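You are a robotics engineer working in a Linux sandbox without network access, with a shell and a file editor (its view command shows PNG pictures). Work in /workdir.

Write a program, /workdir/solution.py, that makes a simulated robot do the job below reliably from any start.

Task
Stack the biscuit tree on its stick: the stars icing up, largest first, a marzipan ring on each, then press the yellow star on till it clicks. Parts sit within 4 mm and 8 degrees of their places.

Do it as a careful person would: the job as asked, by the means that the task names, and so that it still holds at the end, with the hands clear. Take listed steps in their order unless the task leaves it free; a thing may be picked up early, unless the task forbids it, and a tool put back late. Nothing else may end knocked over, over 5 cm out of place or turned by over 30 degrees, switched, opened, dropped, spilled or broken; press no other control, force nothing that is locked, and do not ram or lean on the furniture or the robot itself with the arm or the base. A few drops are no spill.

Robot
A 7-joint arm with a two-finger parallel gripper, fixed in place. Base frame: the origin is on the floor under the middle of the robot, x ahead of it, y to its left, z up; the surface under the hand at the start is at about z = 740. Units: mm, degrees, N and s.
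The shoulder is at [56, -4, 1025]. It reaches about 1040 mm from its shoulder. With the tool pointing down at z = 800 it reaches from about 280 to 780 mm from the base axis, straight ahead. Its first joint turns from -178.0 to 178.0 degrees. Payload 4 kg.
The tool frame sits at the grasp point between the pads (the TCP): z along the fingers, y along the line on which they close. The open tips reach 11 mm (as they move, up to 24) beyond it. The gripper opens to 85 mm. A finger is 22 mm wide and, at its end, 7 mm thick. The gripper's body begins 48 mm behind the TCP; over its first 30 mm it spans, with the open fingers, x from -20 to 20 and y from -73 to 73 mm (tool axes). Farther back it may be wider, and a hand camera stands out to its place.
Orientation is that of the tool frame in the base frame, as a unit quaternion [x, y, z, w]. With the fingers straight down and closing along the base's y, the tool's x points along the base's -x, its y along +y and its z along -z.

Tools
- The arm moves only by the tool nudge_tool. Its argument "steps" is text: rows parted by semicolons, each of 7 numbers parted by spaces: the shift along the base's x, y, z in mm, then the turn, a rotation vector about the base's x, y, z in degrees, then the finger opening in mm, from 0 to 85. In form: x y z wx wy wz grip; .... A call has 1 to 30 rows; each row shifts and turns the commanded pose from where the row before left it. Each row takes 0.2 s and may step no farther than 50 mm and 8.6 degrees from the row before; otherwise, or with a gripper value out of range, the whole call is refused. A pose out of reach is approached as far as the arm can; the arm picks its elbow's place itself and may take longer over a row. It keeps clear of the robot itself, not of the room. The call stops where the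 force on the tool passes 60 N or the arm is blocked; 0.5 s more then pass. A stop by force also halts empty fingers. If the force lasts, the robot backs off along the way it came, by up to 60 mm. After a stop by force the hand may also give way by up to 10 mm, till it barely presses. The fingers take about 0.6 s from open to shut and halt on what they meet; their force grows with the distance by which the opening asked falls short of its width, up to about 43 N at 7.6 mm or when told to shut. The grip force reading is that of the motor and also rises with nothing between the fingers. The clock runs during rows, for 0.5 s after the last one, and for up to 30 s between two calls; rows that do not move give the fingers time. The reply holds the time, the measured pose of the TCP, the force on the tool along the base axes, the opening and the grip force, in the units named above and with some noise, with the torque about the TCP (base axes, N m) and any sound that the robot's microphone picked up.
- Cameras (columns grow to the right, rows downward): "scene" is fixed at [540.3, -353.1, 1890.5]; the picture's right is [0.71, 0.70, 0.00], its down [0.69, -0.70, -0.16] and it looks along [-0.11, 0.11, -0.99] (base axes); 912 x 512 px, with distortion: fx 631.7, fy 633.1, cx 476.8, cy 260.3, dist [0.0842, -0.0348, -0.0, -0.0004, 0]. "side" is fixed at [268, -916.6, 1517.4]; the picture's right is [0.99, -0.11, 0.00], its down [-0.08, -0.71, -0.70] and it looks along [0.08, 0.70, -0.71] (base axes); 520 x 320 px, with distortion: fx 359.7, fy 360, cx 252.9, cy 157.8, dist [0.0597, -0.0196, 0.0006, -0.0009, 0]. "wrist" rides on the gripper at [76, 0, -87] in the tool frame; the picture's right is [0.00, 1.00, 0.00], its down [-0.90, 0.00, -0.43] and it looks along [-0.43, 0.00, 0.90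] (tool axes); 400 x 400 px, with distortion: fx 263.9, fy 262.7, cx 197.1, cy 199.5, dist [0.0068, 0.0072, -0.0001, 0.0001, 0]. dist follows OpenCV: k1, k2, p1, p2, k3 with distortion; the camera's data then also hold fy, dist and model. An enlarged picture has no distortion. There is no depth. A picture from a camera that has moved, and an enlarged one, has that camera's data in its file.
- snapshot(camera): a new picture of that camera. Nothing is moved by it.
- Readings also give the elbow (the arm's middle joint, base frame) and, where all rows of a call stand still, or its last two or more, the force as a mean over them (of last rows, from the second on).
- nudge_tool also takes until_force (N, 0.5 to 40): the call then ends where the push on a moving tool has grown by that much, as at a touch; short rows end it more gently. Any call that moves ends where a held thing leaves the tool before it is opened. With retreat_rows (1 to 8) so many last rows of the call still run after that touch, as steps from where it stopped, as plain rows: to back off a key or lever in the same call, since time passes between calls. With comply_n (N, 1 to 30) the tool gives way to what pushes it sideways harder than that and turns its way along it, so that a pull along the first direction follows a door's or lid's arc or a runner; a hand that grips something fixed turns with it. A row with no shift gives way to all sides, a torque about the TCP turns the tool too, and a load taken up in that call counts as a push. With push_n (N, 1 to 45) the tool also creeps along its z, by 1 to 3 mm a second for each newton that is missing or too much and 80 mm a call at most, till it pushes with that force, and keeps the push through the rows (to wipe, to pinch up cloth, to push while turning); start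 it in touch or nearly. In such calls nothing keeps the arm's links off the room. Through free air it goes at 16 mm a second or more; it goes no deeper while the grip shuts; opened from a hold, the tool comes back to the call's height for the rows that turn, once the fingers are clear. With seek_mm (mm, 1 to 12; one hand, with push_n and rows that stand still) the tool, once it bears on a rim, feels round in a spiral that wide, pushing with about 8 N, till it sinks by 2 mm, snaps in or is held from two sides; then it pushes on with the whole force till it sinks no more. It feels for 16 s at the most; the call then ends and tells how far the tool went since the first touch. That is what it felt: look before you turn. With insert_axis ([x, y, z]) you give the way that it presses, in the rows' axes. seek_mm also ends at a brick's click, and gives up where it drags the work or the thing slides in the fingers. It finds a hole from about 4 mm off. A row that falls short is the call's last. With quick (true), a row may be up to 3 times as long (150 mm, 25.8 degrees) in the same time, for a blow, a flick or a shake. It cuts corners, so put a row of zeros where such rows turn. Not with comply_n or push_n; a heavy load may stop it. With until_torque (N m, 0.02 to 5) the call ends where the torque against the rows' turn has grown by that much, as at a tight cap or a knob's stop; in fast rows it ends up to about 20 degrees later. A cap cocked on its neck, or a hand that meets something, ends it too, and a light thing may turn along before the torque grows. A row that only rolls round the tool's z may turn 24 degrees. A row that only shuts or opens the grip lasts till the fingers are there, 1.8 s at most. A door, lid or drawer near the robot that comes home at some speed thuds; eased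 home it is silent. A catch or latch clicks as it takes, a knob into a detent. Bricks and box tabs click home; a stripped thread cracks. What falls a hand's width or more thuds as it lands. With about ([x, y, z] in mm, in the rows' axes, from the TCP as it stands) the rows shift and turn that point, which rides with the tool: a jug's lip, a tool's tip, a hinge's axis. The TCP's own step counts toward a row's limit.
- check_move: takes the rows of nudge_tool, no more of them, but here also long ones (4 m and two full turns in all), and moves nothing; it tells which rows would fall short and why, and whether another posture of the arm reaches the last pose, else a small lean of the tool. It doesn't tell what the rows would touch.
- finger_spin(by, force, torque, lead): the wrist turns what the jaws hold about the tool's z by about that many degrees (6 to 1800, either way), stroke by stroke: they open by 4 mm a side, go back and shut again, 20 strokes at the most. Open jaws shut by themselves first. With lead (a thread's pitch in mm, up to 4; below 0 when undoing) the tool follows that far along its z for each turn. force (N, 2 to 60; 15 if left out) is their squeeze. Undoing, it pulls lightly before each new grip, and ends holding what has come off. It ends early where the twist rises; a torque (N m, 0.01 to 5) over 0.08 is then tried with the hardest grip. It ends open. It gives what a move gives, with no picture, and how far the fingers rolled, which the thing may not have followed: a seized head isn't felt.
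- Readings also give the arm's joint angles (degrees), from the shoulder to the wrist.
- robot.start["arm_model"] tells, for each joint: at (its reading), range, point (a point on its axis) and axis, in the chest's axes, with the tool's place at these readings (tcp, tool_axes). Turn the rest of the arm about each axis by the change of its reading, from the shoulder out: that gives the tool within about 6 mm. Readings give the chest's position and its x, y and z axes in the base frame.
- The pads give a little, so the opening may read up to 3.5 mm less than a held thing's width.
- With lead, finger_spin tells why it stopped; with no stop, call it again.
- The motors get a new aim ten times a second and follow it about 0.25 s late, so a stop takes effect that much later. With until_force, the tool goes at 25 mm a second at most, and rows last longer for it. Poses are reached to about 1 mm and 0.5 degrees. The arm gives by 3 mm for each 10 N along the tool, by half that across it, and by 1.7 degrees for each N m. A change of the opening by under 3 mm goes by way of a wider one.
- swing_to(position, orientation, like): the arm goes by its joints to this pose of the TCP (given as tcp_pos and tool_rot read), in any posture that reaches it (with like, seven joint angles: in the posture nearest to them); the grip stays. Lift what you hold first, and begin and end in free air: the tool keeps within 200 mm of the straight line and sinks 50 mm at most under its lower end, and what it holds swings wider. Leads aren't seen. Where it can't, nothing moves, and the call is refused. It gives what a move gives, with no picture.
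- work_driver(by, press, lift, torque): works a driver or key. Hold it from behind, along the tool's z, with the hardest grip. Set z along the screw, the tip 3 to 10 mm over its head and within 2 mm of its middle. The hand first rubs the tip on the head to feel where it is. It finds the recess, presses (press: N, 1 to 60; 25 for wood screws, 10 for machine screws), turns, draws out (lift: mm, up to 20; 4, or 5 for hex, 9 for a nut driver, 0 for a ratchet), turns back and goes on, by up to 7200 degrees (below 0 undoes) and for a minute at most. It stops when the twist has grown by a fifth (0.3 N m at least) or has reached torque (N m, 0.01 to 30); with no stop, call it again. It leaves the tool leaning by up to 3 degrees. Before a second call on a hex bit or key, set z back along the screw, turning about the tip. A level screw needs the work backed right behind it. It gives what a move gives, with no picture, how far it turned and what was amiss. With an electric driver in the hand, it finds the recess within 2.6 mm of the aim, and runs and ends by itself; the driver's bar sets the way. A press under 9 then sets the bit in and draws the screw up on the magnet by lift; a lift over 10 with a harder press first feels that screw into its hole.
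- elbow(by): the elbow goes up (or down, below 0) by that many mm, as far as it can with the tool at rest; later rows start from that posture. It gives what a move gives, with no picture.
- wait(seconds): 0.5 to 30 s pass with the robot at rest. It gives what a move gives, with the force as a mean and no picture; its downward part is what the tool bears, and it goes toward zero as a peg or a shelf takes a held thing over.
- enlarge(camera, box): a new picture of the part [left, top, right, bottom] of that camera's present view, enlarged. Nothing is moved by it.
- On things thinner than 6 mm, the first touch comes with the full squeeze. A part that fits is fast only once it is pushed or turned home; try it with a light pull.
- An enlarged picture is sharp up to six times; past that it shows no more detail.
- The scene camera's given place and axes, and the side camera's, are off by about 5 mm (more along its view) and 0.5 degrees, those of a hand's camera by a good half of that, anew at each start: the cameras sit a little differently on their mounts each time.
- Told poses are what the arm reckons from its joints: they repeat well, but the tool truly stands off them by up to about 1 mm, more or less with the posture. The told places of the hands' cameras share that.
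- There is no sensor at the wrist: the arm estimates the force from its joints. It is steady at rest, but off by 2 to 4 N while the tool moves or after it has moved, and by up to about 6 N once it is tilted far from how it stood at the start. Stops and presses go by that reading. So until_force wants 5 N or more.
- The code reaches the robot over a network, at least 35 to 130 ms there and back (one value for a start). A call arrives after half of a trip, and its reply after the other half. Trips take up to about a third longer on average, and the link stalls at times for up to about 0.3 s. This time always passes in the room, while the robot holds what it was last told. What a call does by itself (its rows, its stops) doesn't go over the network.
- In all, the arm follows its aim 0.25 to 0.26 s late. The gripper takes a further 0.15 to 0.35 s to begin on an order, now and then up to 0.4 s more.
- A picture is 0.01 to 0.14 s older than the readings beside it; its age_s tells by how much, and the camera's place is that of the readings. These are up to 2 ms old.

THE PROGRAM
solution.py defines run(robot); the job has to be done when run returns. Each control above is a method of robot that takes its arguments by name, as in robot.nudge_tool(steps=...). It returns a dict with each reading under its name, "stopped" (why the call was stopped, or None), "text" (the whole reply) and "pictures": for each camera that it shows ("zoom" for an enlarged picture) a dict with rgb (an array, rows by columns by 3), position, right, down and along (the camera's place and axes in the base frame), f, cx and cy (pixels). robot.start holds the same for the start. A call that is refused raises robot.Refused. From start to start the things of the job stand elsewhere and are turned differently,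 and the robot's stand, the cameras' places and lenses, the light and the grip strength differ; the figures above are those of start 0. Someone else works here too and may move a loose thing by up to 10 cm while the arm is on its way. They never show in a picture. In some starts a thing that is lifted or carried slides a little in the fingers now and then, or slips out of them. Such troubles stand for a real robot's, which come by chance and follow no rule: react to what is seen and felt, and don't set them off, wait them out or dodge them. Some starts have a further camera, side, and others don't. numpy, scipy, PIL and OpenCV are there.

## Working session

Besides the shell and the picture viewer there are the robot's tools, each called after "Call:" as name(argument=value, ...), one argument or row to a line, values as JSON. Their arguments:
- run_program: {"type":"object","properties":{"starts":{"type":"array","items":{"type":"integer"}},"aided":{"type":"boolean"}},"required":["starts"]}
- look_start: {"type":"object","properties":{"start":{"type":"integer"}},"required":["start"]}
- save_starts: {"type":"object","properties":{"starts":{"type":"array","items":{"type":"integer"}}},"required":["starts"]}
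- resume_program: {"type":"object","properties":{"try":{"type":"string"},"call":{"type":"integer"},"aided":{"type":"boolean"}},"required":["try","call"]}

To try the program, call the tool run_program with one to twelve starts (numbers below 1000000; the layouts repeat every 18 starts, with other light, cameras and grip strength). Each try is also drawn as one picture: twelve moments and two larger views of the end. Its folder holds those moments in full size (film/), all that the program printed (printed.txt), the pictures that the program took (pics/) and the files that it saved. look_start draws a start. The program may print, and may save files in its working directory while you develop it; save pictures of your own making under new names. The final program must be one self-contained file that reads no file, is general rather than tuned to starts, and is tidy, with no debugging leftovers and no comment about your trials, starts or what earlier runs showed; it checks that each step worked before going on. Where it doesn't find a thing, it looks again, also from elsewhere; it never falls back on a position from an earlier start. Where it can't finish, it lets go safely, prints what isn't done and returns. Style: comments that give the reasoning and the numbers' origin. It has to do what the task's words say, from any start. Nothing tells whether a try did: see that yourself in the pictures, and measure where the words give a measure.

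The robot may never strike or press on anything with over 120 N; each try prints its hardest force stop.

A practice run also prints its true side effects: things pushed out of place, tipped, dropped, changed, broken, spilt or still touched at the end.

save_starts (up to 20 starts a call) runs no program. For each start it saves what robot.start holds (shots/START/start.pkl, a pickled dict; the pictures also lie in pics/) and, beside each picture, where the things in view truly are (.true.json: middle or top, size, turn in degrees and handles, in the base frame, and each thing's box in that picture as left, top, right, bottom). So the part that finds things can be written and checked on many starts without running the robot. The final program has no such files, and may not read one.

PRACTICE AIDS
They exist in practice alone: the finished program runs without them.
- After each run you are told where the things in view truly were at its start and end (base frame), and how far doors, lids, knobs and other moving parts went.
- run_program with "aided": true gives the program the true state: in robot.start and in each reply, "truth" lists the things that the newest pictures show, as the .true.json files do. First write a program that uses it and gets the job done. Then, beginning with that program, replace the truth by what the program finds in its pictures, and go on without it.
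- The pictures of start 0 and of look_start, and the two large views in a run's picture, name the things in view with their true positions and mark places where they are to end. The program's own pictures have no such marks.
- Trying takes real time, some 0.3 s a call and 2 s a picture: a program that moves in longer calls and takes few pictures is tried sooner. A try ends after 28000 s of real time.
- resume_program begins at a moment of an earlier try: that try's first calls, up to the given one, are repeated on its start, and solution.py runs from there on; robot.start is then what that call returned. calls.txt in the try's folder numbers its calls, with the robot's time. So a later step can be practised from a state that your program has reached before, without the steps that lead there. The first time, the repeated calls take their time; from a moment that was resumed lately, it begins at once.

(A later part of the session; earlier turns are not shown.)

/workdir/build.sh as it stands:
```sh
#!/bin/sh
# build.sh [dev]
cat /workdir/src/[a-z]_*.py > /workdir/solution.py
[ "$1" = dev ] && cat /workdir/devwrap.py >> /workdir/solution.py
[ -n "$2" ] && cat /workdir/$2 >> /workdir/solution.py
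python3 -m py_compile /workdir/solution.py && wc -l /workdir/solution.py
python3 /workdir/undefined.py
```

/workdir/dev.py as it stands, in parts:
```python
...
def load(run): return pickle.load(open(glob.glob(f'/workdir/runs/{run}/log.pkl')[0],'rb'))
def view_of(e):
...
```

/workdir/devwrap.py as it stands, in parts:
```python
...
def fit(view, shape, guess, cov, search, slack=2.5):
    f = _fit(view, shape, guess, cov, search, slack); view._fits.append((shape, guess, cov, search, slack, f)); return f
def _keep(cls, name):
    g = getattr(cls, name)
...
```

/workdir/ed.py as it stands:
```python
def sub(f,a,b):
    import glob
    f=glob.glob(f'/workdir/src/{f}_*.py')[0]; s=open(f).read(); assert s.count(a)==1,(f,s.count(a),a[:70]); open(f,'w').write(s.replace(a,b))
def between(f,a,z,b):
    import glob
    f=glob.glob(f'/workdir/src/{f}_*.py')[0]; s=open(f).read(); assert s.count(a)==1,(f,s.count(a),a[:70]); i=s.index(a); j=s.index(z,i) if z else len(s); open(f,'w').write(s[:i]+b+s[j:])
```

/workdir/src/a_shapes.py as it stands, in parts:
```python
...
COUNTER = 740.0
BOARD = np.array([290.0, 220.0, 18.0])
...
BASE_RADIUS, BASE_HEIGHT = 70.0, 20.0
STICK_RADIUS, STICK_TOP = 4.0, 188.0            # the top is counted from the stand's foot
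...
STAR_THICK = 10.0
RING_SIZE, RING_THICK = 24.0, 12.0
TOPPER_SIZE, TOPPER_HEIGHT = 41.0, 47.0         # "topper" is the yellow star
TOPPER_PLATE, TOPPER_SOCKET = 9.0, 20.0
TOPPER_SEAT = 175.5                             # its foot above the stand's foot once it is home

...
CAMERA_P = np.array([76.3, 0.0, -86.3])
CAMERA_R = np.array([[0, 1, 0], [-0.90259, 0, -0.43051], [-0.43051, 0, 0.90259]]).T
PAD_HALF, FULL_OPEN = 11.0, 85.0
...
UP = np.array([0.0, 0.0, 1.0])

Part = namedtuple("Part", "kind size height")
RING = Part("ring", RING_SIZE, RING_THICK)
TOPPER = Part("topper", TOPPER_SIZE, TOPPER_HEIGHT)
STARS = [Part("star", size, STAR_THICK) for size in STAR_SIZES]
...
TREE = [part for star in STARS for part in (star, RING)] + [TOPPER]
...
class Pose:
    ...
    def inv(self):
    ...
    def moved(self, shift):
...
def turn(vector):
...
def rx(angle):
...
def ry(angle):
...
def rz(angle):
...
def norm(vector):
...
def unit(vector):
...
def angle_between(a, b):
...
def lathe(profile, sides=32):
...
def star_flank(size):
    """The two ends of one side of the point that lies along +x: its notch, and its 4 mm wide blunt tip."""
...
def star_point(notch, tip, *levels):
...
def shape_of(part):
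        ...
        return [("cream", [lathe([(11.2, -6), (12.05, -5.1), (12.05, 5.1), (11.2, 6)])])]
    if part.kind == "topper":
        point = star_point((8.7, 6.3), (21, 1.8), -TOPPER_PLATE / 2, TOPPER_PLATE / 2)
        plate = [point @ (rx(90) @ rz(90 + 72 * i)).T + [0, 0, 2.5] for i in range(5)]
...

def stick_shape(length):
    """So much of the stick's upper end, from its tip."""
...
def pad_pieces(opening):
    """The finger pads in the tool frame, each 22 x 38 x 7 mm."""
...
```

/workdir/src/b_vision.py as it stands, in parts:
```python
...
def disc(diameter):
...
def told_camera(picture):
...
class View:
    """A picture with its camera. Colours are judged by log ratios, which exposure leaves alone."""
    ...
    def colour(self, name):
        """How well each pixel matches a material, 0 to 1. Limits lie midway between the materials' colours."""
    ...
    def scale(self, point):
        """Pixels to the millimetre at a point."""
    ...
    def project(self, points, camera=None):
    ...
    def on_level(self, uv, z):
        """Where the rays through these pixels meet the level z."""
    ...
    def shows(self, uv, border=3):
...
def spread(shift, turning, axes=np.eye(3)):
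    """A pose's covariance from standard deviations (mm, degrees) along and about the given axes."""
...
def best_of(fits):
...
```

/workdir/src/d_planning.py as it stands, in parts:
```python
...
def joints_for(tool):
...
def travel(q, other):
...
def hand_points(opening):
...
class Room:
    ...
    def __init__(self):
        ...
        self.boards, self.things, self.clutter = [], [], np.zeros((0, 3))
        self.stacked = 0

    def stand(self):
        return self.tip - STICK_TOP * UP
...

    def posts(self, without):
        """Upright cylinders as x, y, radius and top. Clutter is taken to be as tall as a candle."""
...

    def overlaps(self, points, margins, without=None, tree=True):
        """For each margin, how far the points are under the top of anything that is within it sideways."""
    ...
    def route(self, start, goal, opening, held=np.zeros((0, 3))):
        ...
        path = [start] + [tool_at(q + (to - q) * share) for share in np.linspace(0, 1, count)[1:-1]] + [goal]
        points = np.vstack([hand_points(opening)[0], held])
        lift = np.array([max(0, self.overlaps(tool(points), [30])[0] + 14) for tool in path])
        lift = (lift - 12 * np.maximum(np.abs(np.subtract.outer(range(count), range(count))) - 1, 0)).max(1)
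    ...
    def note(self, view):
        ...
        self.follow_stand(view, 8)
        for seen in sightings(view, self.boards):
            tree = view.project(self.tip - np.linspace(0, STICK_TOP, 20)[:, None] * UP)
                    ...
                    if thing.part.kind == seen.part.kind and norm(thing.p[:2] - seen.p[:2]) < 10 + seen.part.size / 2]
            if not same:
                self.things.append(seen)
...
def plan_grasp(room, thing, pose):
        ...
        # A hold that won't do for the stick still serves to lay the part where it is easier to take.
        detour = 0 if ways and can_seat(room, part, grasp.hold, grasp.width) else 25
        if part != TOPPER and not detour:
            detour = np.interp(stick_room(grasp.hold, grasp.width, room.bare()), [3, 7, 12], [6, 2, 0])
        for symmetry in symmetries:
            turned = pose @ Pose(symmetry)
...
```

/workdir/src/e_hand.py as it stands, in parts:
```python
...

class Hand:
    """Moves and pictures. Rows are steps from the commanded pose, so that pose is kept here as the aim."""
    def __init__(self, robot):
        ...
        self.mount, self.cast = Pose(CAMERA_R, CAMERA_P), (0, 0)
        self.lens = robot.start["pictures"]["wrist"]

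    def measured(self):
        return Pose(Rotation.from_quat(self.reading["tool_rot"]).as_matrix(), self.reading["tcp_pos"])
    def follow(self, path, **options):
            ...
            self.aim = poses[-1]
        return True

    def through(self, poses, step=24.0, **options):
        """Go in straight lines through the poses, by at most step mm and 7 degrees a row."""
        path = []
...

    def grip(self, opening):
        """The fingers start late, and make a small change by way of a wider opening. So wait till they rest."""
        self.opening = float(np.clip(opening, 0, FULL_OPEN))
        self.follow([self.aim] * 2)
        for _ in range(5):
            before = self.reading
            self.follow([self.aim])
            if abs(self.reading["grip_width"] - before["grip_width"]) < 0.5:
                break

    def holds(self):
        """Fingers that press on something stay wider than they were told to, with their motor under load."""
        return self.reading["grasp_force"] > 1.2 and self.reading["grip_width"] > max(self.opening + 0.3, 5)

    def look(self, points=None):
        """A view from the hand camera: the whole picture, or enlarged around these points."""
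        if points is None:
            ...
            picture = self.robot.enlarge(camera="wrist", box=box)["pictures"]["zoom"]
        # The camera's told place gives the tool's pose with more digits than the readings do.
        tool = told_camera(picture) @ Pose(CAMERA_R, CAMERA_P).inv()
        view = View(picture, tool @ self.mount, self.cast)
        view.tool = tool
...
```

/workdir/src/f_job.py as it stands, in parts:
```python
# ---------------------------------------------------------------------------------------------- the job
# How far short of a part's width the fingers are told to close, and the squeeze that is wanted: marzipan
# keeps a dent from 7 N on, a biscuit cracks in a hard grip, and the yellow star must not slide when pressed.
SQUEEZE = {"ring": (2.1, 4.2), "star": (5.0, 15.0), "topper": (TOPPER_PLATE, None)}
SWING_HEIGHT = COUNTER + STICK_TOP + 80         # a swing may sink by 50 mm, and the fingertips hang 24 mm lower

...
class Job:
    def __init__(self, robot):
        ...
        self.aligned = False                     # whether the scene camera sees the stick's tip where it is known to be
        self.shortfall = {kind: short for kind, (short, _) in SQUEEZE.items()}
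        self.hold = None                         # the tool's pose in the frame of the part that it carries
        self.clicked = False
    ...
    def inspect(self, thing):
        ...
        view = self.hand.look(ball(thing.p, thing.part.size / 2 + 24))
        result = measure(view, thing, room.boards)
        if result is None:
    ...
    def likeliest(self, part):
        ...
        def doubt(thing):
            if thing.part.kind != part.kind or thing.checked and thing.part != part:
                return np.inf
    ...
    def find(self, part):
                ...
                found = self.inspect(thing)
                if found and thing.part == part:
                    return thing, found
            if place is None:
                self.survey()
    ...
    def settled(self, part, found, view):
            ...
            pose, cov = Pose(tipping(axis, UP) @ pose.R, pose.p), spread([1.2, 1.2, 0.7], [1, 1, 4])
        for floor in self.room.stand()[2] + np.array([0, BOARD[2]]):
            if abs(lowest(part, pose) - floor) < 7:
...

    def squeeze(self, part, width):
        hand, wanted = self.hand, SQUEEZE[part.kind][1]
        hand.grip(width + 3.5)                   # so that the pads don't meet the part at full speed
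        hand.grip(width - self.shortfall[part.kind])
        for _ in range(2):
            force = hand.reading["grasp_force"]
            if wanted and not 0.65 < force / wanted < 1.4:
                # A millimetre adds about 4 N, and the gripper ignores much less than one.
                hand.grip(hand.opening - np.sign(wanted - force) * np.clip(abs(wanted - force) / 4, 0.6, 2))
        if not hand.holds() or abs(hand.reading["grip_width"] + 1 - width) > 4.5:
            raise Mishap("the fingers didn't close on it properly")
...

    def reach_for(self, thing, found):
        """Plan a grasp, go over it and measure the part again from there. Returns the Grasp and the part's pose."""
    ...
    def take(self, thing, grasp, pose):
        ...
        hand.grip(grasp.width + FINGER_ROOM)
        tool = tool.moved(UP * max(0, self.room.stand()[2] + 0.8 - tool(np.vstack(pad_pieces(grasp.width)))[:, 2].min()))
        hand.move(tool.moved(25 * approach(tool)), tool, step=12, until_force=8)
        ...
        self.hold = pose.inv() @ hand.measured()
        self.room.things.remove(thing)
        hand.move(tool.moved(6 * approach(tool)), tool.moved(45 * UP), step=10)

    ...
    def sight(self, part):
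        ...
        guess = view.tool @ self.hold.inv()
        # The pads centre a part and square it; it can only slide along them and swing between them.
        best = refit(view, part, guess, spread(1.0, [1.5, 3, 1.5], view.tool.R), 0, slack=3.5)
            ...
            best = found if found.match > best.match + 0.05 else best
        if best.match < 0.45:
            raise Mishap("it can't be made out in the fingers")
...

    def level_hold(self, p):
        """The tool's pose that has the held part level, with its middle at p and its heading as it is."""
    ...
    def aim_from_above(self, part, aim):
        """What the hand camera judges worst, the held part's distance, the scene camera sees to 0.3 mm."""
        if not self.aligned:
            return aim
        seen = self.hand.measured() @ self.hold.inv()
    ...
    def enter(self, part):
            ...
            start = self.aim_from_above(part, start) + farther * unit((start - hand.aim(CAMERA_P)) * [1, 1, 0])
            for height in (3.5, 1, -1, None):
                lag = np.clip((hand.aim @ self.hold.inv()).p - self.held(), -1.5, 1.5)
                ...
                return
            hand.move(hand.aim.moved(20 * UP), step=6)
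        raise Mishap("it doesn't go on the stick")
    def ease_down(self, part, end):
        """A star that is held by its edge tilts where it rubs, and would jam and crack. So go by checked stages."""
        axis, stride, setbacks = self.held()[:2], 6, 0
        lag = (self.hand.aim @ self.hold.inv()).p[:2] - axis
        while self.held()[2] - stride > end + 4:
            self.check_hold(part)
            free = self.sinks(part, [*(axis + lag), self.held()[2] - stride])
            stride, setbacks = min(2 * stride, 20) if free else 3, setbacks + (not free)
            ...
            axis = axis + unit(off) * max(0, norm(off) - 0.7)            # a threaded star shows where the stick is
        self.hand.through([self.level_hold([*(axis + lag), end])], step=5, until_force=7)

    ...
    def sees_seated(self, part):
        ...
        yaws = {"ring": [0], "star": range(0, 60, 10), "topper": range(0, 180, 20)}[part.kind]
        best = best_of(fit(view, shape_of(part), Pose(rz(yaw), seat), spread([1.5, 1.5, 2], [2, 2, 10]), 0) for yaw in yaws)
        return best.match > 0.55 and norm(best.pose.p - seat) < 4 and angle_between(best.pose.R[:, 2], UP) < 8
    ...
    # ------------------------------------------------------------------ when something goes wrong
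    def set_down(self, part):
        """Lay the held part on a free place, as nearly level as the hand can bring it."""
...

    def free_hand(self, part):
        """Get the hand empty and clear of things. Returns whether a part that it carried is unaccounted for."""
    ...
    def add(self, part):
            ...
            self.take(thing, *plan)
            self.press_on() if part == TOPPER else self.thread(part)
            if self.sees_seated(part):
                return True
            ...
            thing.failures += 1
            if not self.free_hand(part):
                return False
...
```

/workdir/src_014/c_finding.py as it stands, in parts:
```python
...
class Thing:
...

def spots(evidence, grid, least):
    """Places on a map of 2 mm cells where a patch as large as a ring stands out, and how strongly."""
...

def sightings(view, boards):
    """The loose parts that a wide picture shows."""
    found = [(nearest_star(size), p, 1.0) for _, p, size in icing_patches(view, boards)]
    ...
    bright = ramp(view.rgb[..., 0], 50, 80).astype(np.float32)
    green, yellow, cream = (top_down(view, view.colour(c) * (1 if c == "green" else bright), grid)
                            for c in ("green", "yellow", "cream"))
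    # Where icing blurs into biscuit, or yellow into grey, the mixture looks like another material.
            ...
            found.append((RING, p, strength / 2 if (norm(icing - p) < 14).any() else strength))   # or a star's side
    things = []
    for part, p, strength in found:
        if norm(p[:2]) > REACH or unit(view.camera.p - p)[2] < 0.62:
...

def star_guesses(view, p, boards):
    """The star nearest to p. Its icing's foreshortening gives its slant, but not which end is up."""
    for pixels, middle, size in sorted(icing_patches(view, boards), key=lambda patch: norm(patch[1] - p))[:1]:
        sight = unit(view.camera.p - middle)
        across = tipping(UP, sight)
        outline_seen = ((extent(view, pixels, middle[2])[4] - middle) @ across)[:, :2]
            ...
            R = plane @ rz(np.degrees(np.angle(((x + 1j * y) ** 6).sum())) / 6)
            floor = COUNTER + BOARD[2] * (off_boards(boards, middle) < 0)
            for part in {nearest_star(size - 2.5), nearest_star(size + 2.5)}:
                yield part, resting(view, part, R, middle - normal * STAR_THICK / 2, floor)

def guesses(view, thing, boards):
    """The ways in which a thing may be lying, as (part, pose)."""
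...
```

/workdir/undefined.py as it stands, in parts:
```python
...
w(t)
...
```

```bash
cd /workdir && cat > /tmp/e2.py <<'E'
import sys; sys.path.insert(0,'/workdir')
from ed import *
# shapes
sub('a','TOPPER_PLATE, TOPPER_SOCKET = 9.0, 20.0\n','TOPPER_PLATE = 9.0                              # its thickness\n')
sub('a','Part = namedtuple("Part", "kind size height")','Part = namedtuple("Part", "kind size height overturned", defaults=[False])')
between('a','    if part.kind == "topper":\n        point','def stick_shape','''    if part.kind == "topper":                   # all edges are bevelled by about 1 mm
        point = np.vstack([star_point((8.6, 6.2), (20.9, 1.4), -3.5, 3.5), star_point((7.6, 5.5), (19.9, 0.7), -4.5, 4.5)])
        plate = [point @ (rx(90) @ rz(90 + 72 * i)).T + [0, 0, 2.6] for i in range(5)]
        return [("yellow", plate + [lathe([(8.9, -23.5), (9.9, -22.5), (9.9, -9), (8.5, -7.5)])])]
    notch, tip = star_flank(part.size)
    biscuit = np.vstack([star_point(notch - [0.1, 0.05], tip - [0.2, 0], -3.8, 4.0),
                         star_point(notch - [1.3, 0.75], tip - [1.3, 0.7], -4.9, 5.1)])
    icing = star_point(notch - [2.1, 1.2], tip - [4.7, 1.2], 5.0)                            # it leaves a border free
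    layers = [("wood", biscuit)] if part.overturned else [("green", icing), ("baked", biscuit)]
    return [(colour, [point @ rz(60 * i).T for i in range(6)]) for colour, point in layers]


''')
# finding
between('c','def spots(','def sightings','''def spots(evidence, grid, least, radius=11):
    """Places on a map of 2 mm cells where a patch stands out, and how strongly. By default it is as large as a ring."""
    r = norm(level_grid(0, 2 * round(radius), 2)) / radius
    core, around = r <= 1, (r > 1.45) & (r <= 2)
    score = cv2.filter2D(evidence, -1, core / core.sum() - around / around.sum())
    peaks = (score > least) & (score == cv2.dilate(score, disc(21)))
    return zip(grid[peaks], score[peaks])


''')
sub('c','''def sightings(view, boards):
    """The loose parts that a wide picture shows."""''','''def sightings(view, boards, missing=None):
    """The loose parts that a wide picture shows. A star that is missing may have fallen on its icing."""''')
sub('c','''    green, yellow, cream = (top_down(view, view.colour(c) * (1 if c == "green" else bright), grid)
                            for c in ("green", "yellow", "cream"))''','''    green, yellow, cream, wood = (top_down(view, view.colour(c) * (1 if c == "green" else bright), grid)
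                                  for c in ("green", "yellow", "cream", "wood"))''')
sub('c','''    things = []
    for part, p, strength in found:''','''    if missing in STARS:
        found += [(missing._replace(overturned=True), p, strength)
                  for p, strength in spots(wood * (1 - cream) * (1 - yellow) * free, grid, 0.45, 0.3 * missing.size)]
    things = []
    for part, p, strength in found:''')
sub('c','def star_guesses(view, p, boards):','def star_guesses(view, p, boards, floor):')
sub('c','''        sight = unit(view.camera.p - middle)
''','''        size *= (view.camera.p[2] - floor - STAR_THICK) / (view.camera.p[2] - middle[2])
        sight = unit(view.camera.p - middle)
''')
sub('c','''            floor = COUNTER + BOARD[2] * (off_boards(boards, middle) < 0)
''','')
between('c','def guesses(view, thing, boards):',None,'''def guesses(view, thing, boards, floor):
    """The ways in which a thing may be lying on a level, as (part, pose): the usual ones, and the others."""
    part = thing.part
    if part in STARS:
        return [list(star_guesses(view, thing.p, boards, floor))]
    if part == RING:
        usual, other = [np.eye(3)], [rz(yaw) @ rx(90) for yaw in range(0, 180, 20)]
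        other += [rz(yaw) @ rx(45) for yaw in range(0, 360, 45)]
    elif part == TOPPER:
        usual, other = [rz(yaw) for yaw in range(0, 180, 20)], [rz(yaw) @ rx(98) for yaw in range(0, 360, 20)]
    else:
        usual = [rz(yaw) for yaw in range(0, 60, 12)]
        other = [rz(side) @ rx(22) @ rz(-side) @ R for side in range(0, 360, 45) for R in usual]
    return [[(part, resting(view, part, R, thing.p, floor)) for R in group] for group in (usual, other)]


def measure(view, thing, room):
    """Which part a thing is and how it lies, from an enlarged picture: (part, Fit), or None if nothing fits."""
    best = None
    for floor in room.floors(view, thing.p):
        for group in guesses(view, thing, room.boards, floor):
            for part, guess in group:
                slant, height = (8, 5) if part.kind == "star" else (1 if guess.R[2, 2] > 0.99 else 6, 2)
                found = fit(view, shape_of(part), guess, spread([15, 15, height], [slant, slant, 15]), 18)
                # A star of the wrong size fits as well, but 30 mm or more above or below where it could lie.
                highest = max(floor, COUNTER + BOARD[2] * (off_boards(room.boards, found.pose.p) < 8))
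                grounded = max(COUNTER, floor - 22) - 14 < lowest(part, found.pose) < highest + 14
                loose = part._replace(overturned=False) in TREE[room.stacked:] and norm((found.pose.p - room.tip)[:2]) > 12
                if grounded and loose and found.match > (best[1].match if best else 0.45):
                    best = part, found
            if best and best[1].match > 0.75:
                return best
    return best
''')
# planning
sub('d','''        self.stacked = 0

''','''        self.stacked, self.missing = 0, None     # how many parts are on, and one that is being searched for

''')
between('d','    def posts(self, without):','    def overlaps','''    def tiers(self):
        """The radius and the top of the stand's base and of each part on it."""
        tiers = [(BASE_RADIUS, COUNTER + BASE_HEIGHT)]
        for part in TREE[:self.stacked]:
            tiers.append((part.size / 2, tiers[-1][1] + part.height))
        return tiers

    def floors(self, view, p):
        """The levels on which a thing that is seen towards p may lie. One that was dropped may be on the tree."""
        tiers = [top for radius, top in self.tiers()[::-1]
                 if radius > RING_SIZE / 2 and norm((view.on_level(view.project(p), top) - self.tip)[:2]) < radius]
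        return tiers + [COUNTER + BOARD[2] * (off_boards(self.boards, p) < 0)]

    def posts(self, without):
        """Upright cylinders as x, y, radius and top. Clutter is taken to be as tall as a candle."""
        posts = [[*self.tip[:2], *tier] for tier in [(2 * STICK_RADIUS, self.tip[2])] + self.tiers()]
        posts += [[*thing.p[:2], thing.part.size / 2, thing.top] for thing in self.things
                  if thing is not without and thing.strength > 0.55]
        return np.array(posts + [[*p[:2], 18, COUNTER + 100] for p in self.clutter])

''')
sub('d','''        points = np.vstack([hand_points(opening)[0], held])
''','''        if len(held):
            # A part is carried low and raised beside the stand: should it slip, it falls neither far nor on the tree.
            low, high = sorted((start.p[2], goal.p[2]))
            near = [norm((tool(held) - self.tip)[:, :2]).min() < BASE_RADIUS for tool in path]
            path = [Pose(tool.R, [*tool.p[:2], high if over else low]) for tool, over in zip(path, near)]
        points = np.vstack([hand_points(opening)[0], held])
''')
between('d','        for seen in sightings(view, self.boards):','            if not same:','''        tree = view.project(self.tip - np.linspace(self.bare(), STICK_TOP, 30)[:, None] * UP)
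        for seen in sightings(view, self.boards, self.missing):
            # What shows of the stacked parts is not loose. Only a missing part is looked for close to them.
            keep_off = 14 if self.missing and seen.part.kind == self.missing.kind else 32
            if self.stacked and norm(tree - view.project(seen.p)).min() < keep_off * view.scale(self.seat(RING)):
                continue
            same = [thing for thing in self.things if norm(thing.p[:2] - seen.p[:2]) < 10 + seen.part.size / 2
                    and (thing.part.kind, thing.part.overturned) == (seen.part.kind, seen.part.overturned)]
''')
between('d','        detour = 0 if ways and can_seat','        for symmetry in symmetries','''        if part.overturned:
            detour = np.interp(angle_between(grasp.hold.R[:, 2], -UP), [39, 40, 55], [25, 10, 0])   # leaning, it can turn it
        elif ways and can_seat(room, part, grasp.hold, grasp.width):
            gap = stick_room(grasp.hold, grasp.width, room.bare())
            detour = np.interp(gap, [3, 7, 12], [6, 2, 0]) * (part != TOPPER)
        else:
            detour = 25
''')
# hand
sub('e','''        self.lens = robot.start["pictures"]["wrist"]
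''','''        self.lens = robot.start["pictures"]["wrist"]
        self.offset = tool_of(self.lens).p - self.aim.p
''')
sub('e','''class Hand:''','''def tool_of(picture):
    """The hand camera's told place gives the tool's pose with more digits than the readings do."""
    return told_camera(picture) @ Pose(CAMERA_R, CAMERA_P).inv()


class Hand:''')
between('e',"        # The camera's told place gives the tool's pose with",'        view = View(picture, tool @','''        # The camera's told place stands off the readings by up to 1 mm, which changes slowly with the posture.
        self.offset += (tool_of(picture).p - self.measured().p - self.offset) / 3
        tool = tool_of(picture).moved(-self.offset)
''')
between('e','    def grip(self, opening):','    def look(','''    def grip(self, opening):
        """Set the opening and wait till the fingers rest, for they may start late. Returns their force."""
        self.opening = float(np.clip(opening, 0, FULL_OPEN))
        self.follow([self.aim])
        for _ in range(5):
            before = self.reading
            self.follow([self.aim])
            if abs(self.reading["grip_width"] - before["grip_width"]) < 0.5:
                break
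        return (before["grasp_force"] + self.reading["grasp_force"]) / 2

    def holds(self):
        """Empty fingers at rest read 0.2 N at most, unless they are shut on each other."""
        return self.reading["grasp_force"] > 0.4 and self.reading["grip_width"] > 5

''')
# job
between('f','# How far short of a part','SWING_HEIGHT =','''# How far short of a part's width the fingers are told to close, try by try, and the least force that will do.
# Marzipan keeps a dent from 7 N on, and closing fingers overshoot by 5 N; a biscuit would crack in a hard grip.
SQUEEZE = {"ring": ((1.6, 2.0, 2.4, 2.8, 3.3), 1.2), "star": ((5, 6.5), 8), "topper": ((TOPPER_PLATE,), 8)}
''')
sub('f','''        self.shortfall = {kind: short for kind, (short, _) in SQUEEZE.items()}
''','')
sub('f','measure(view, thing, room.boards)','measure(view, thing, room)')
sub('f','thing.checked and thing.part != part:','thing.checked and thing.part.size != part.size:')
sub('f','''                if found and thing.part == part:
                    return thing, found
''','''                if found and thing.part.size == part.size:
                    self.room.missing = None
                    return thing, found
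            self.room.missing = part
''')
sub('f','for floor in self.room.stand()[2] + np.array([0, BOARD[2]]):','for floor in self.room.floors(view, pose.p) + [COUNTER, COUNTER + BOARD[2]]:')
sub('f','self.room.stand()[2] + 0.8 -','COUNTER + 0.8 -')
between('f','    def squeeze(self','    def reach_for','''    def squeeze(self, part, width):
        """Close on the part. Short strokes of the fingers overshoot most, so each try starts from well apart."""
        hand, (shortfalls, least) = self.hand, SQUEEZE[part.kind]
        for short in shortfalls:
            if hand.grip(width - short) > least and abs(hand.reading["grip_width"] + 1 - width) < 4.5:
                return
            hand.grip(width + FINGER_ROOM)
        raise Mishap("the fingers didn't close on it properly")

''')
sub('f','        self.room.things.remove(thing)\n','        self.room.things = [other for other in self.room.things if other is not thing and not other.part.overturned]\n')
between('f','        # The pads centre a part and square it','        if best.match < 0.45:','''        # The pads square a part; it can only slide down them and swing between them. Of the yellow star they
        # show too little to tell a small swing, but they hold it hard.
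        swings = spread(0, 0.3 if part == TOPPER else [1.5, 3, 1.5], view.tool.R)
        best = refit(view, part, guess, spread([1, 1, 2.5], 0) + swings, 0, slack=3.5)
        for swing in (0, -15, 15, -30, 30, -50, 50, -75, 75):
            if best.match > (0.5 if part == TOPPER else 0.7):
                break
            swung = view.tool @ Pose(ry(swing), (np.eye(3) - ry(swing)) @ [5, 0, 15]) @ self.hold.inv()
            cov = spread([6, 1.5, 6], [3, 12, 3], view.tool.R) if swing else spread([2, 2, 8], 0) + swings
            found = refit(view, part, swung, cov, 12)
            best = found if found.match > best.match + 0.05 else best
''')
sub('f','        if not self.aligned:\n','        if not self.aligned or part == TOPPER:   # the fingers hide the yellow star, and its socket guides it\n')
between('f','            for height in (3.5, 1, -1, None):','            hand.move(hand.aim.moved(20 * UP), step=6)','''            for height in (2.5, -1):
                hand.move(self.level_hold(start + self.lead() + height * UP))
            if self.sinks(part, start + self.lead() - 5.5 * UP):         # 2.5 mm past the tip's cone
                return
''')
sub('f','''    def level_hold(self, p):''','''    def lead(self):
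        """The arm stops up to 1 mm beside its aim, and keeps 0.6 of that through the next short move."""
        return 0.6 * np.clip(self.hand.aim.p - self.hand.measured().p, -1.5, 1.5) * [1, 1, 0]

    def level_hold(self, p):''')
sub('f','''        axis, stride, setbacks = self.held()[:2], 6, 0
        lag = (self.hand.aim @ self.hold.inv()).p[:2] - axis
''','''        axis, stride, setbacks = (self.held() + self.lead())[:2], 6, 0
''')
sub('f','[*(axis + lag), self.held()[2] - stride]','[*axis, self.held()[2] - stride]')
sub('f','[*(axis + lag), end]','[*axis, end]')
sub('f','best_of(fit(view, shape_of(part), Pose(rz(yaw), seat), spread([1.5, 1.5, 2], [2, 2, 10]), 0) for yaw in yaws)','best_of(refit(view, part, Pose(rz(yaw), seat), spread([1, 1, 2], [2, 2, 10]), 0) for yaw in yaws)')
sub('f','''            self.press_on() if part == TOPPER else self.thread(part)
''','''            if thing.part.overturned:
                self.set_down(thing.part)
                return False
            self.press_on() if part == TOPPER else self.thread(part)
''')
sub('f','''            if not self.free_hand(part):''','''            if not self.free_hand(thing.part):''')
sub('f','''            return True
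        self.survey()
''','''            return True
        self.room.missing = part
        self.survey()
''')
between('f','    def set_down(self, part):','    def free_hand','''    def layings(self, part):
        """The ways to lay the held part down, as (what it then is, its turn), the most nearly level first.

        A star that is stood on its edge at up to 70 degrees still falls icing up: so an overturned one is righted."""
        for laid, flip in [(part._replace(overturned=False), rx(180))] * part.overturned + [(part, np.eye(3))]:
            steeper = unit(np.cross(flip @ self.hold.R[:, 2], -UP))
            for tilt in range(0, 71, 10):
                yield laid, turn(steeper * tilt) @ flip

    def set_down(self, part):
        """Lay the held part on a free place."""
        hand, room, width = self.hand, self.room, self.hand.reading["grip_width"]
        middle = self.held()
        if norm((middle - room.tip)[:2]) < part.size / 2:
            hand.move(hand.aim.moved(UP * max(0, room.tip[2] + part.height + 15 - middle[2])), step=8)
        for laid, R in self.layings(part):
            hold = Pose(R) @ self.hold
            height = 0.5 - min(lowest(part, Pose(R)), hold(np.vstack(pad_pieces(width)))[:, 2].min())
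            for place in room.free_places(middle)[:80:8]:
                low = place + height * UP
                ways = placings(room, hold, width, low, low + 50 * UP)
                if ways:
                    _, yaw, _ = min(ways, key=lambda way: way[0] + travel(joints_for(hand.aim), way[2]))
                    tool = Pose(rz(yaw), low) @ hold
                    self.go(tool.moved(50 * UP), part)
                    hand.through([tool], until_force=7)
                    room.things.append(Thing(laid, place + UP * part.height / 2, low[2] + height, 1.0))
                    room.things[-1].awkward = True
                    return self.let_go()
        raise Mishap("there is no place to lay it down")

''')
E
python3 /tmp/e2.py && python3 - <<'E'
s=open('/workdir/devwrap.py').read()
s=s.replace("def _keep(cls","""_refit = refit
def refit(view, *a, **k):
    f = _refit(view, *a, **k); view._fits[-1] = view._fits[-1][:-1] + (f,); return f
def _keep(cls""")
open('/workdir/devwrap.py','w').write(s)
E
./build.sh dev && python3 undefined.py 1; python3 - <<'E'
from dev import *
L=load('016_start5'); v=view_of(L[148]); b=find_boards(v,np.array([634,-173,740.]))
for s in (STARS[5],STARS[6],STARS[0]): print([(t.part.size,t.p.round(),round(float(t.strength),2)) for t in sightings(v,b,s) if t.part.overturned])
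E
```

```text
1769 /workdir/solution.py
unused set()
[(58, array([1033.,  127.,  745.]), 0.6)]
[(48, array([1085.,  117.,  745.]), 0.52), (48, array([1027.,  127.,  745.]), 0.55), (48, array([1049.,  147.,  745.]), 0.56)]
[(108, array([1085.,   91.,  745.]), 0.57), (108, array([1053.,  125.,  745.]), 0.79)]
```

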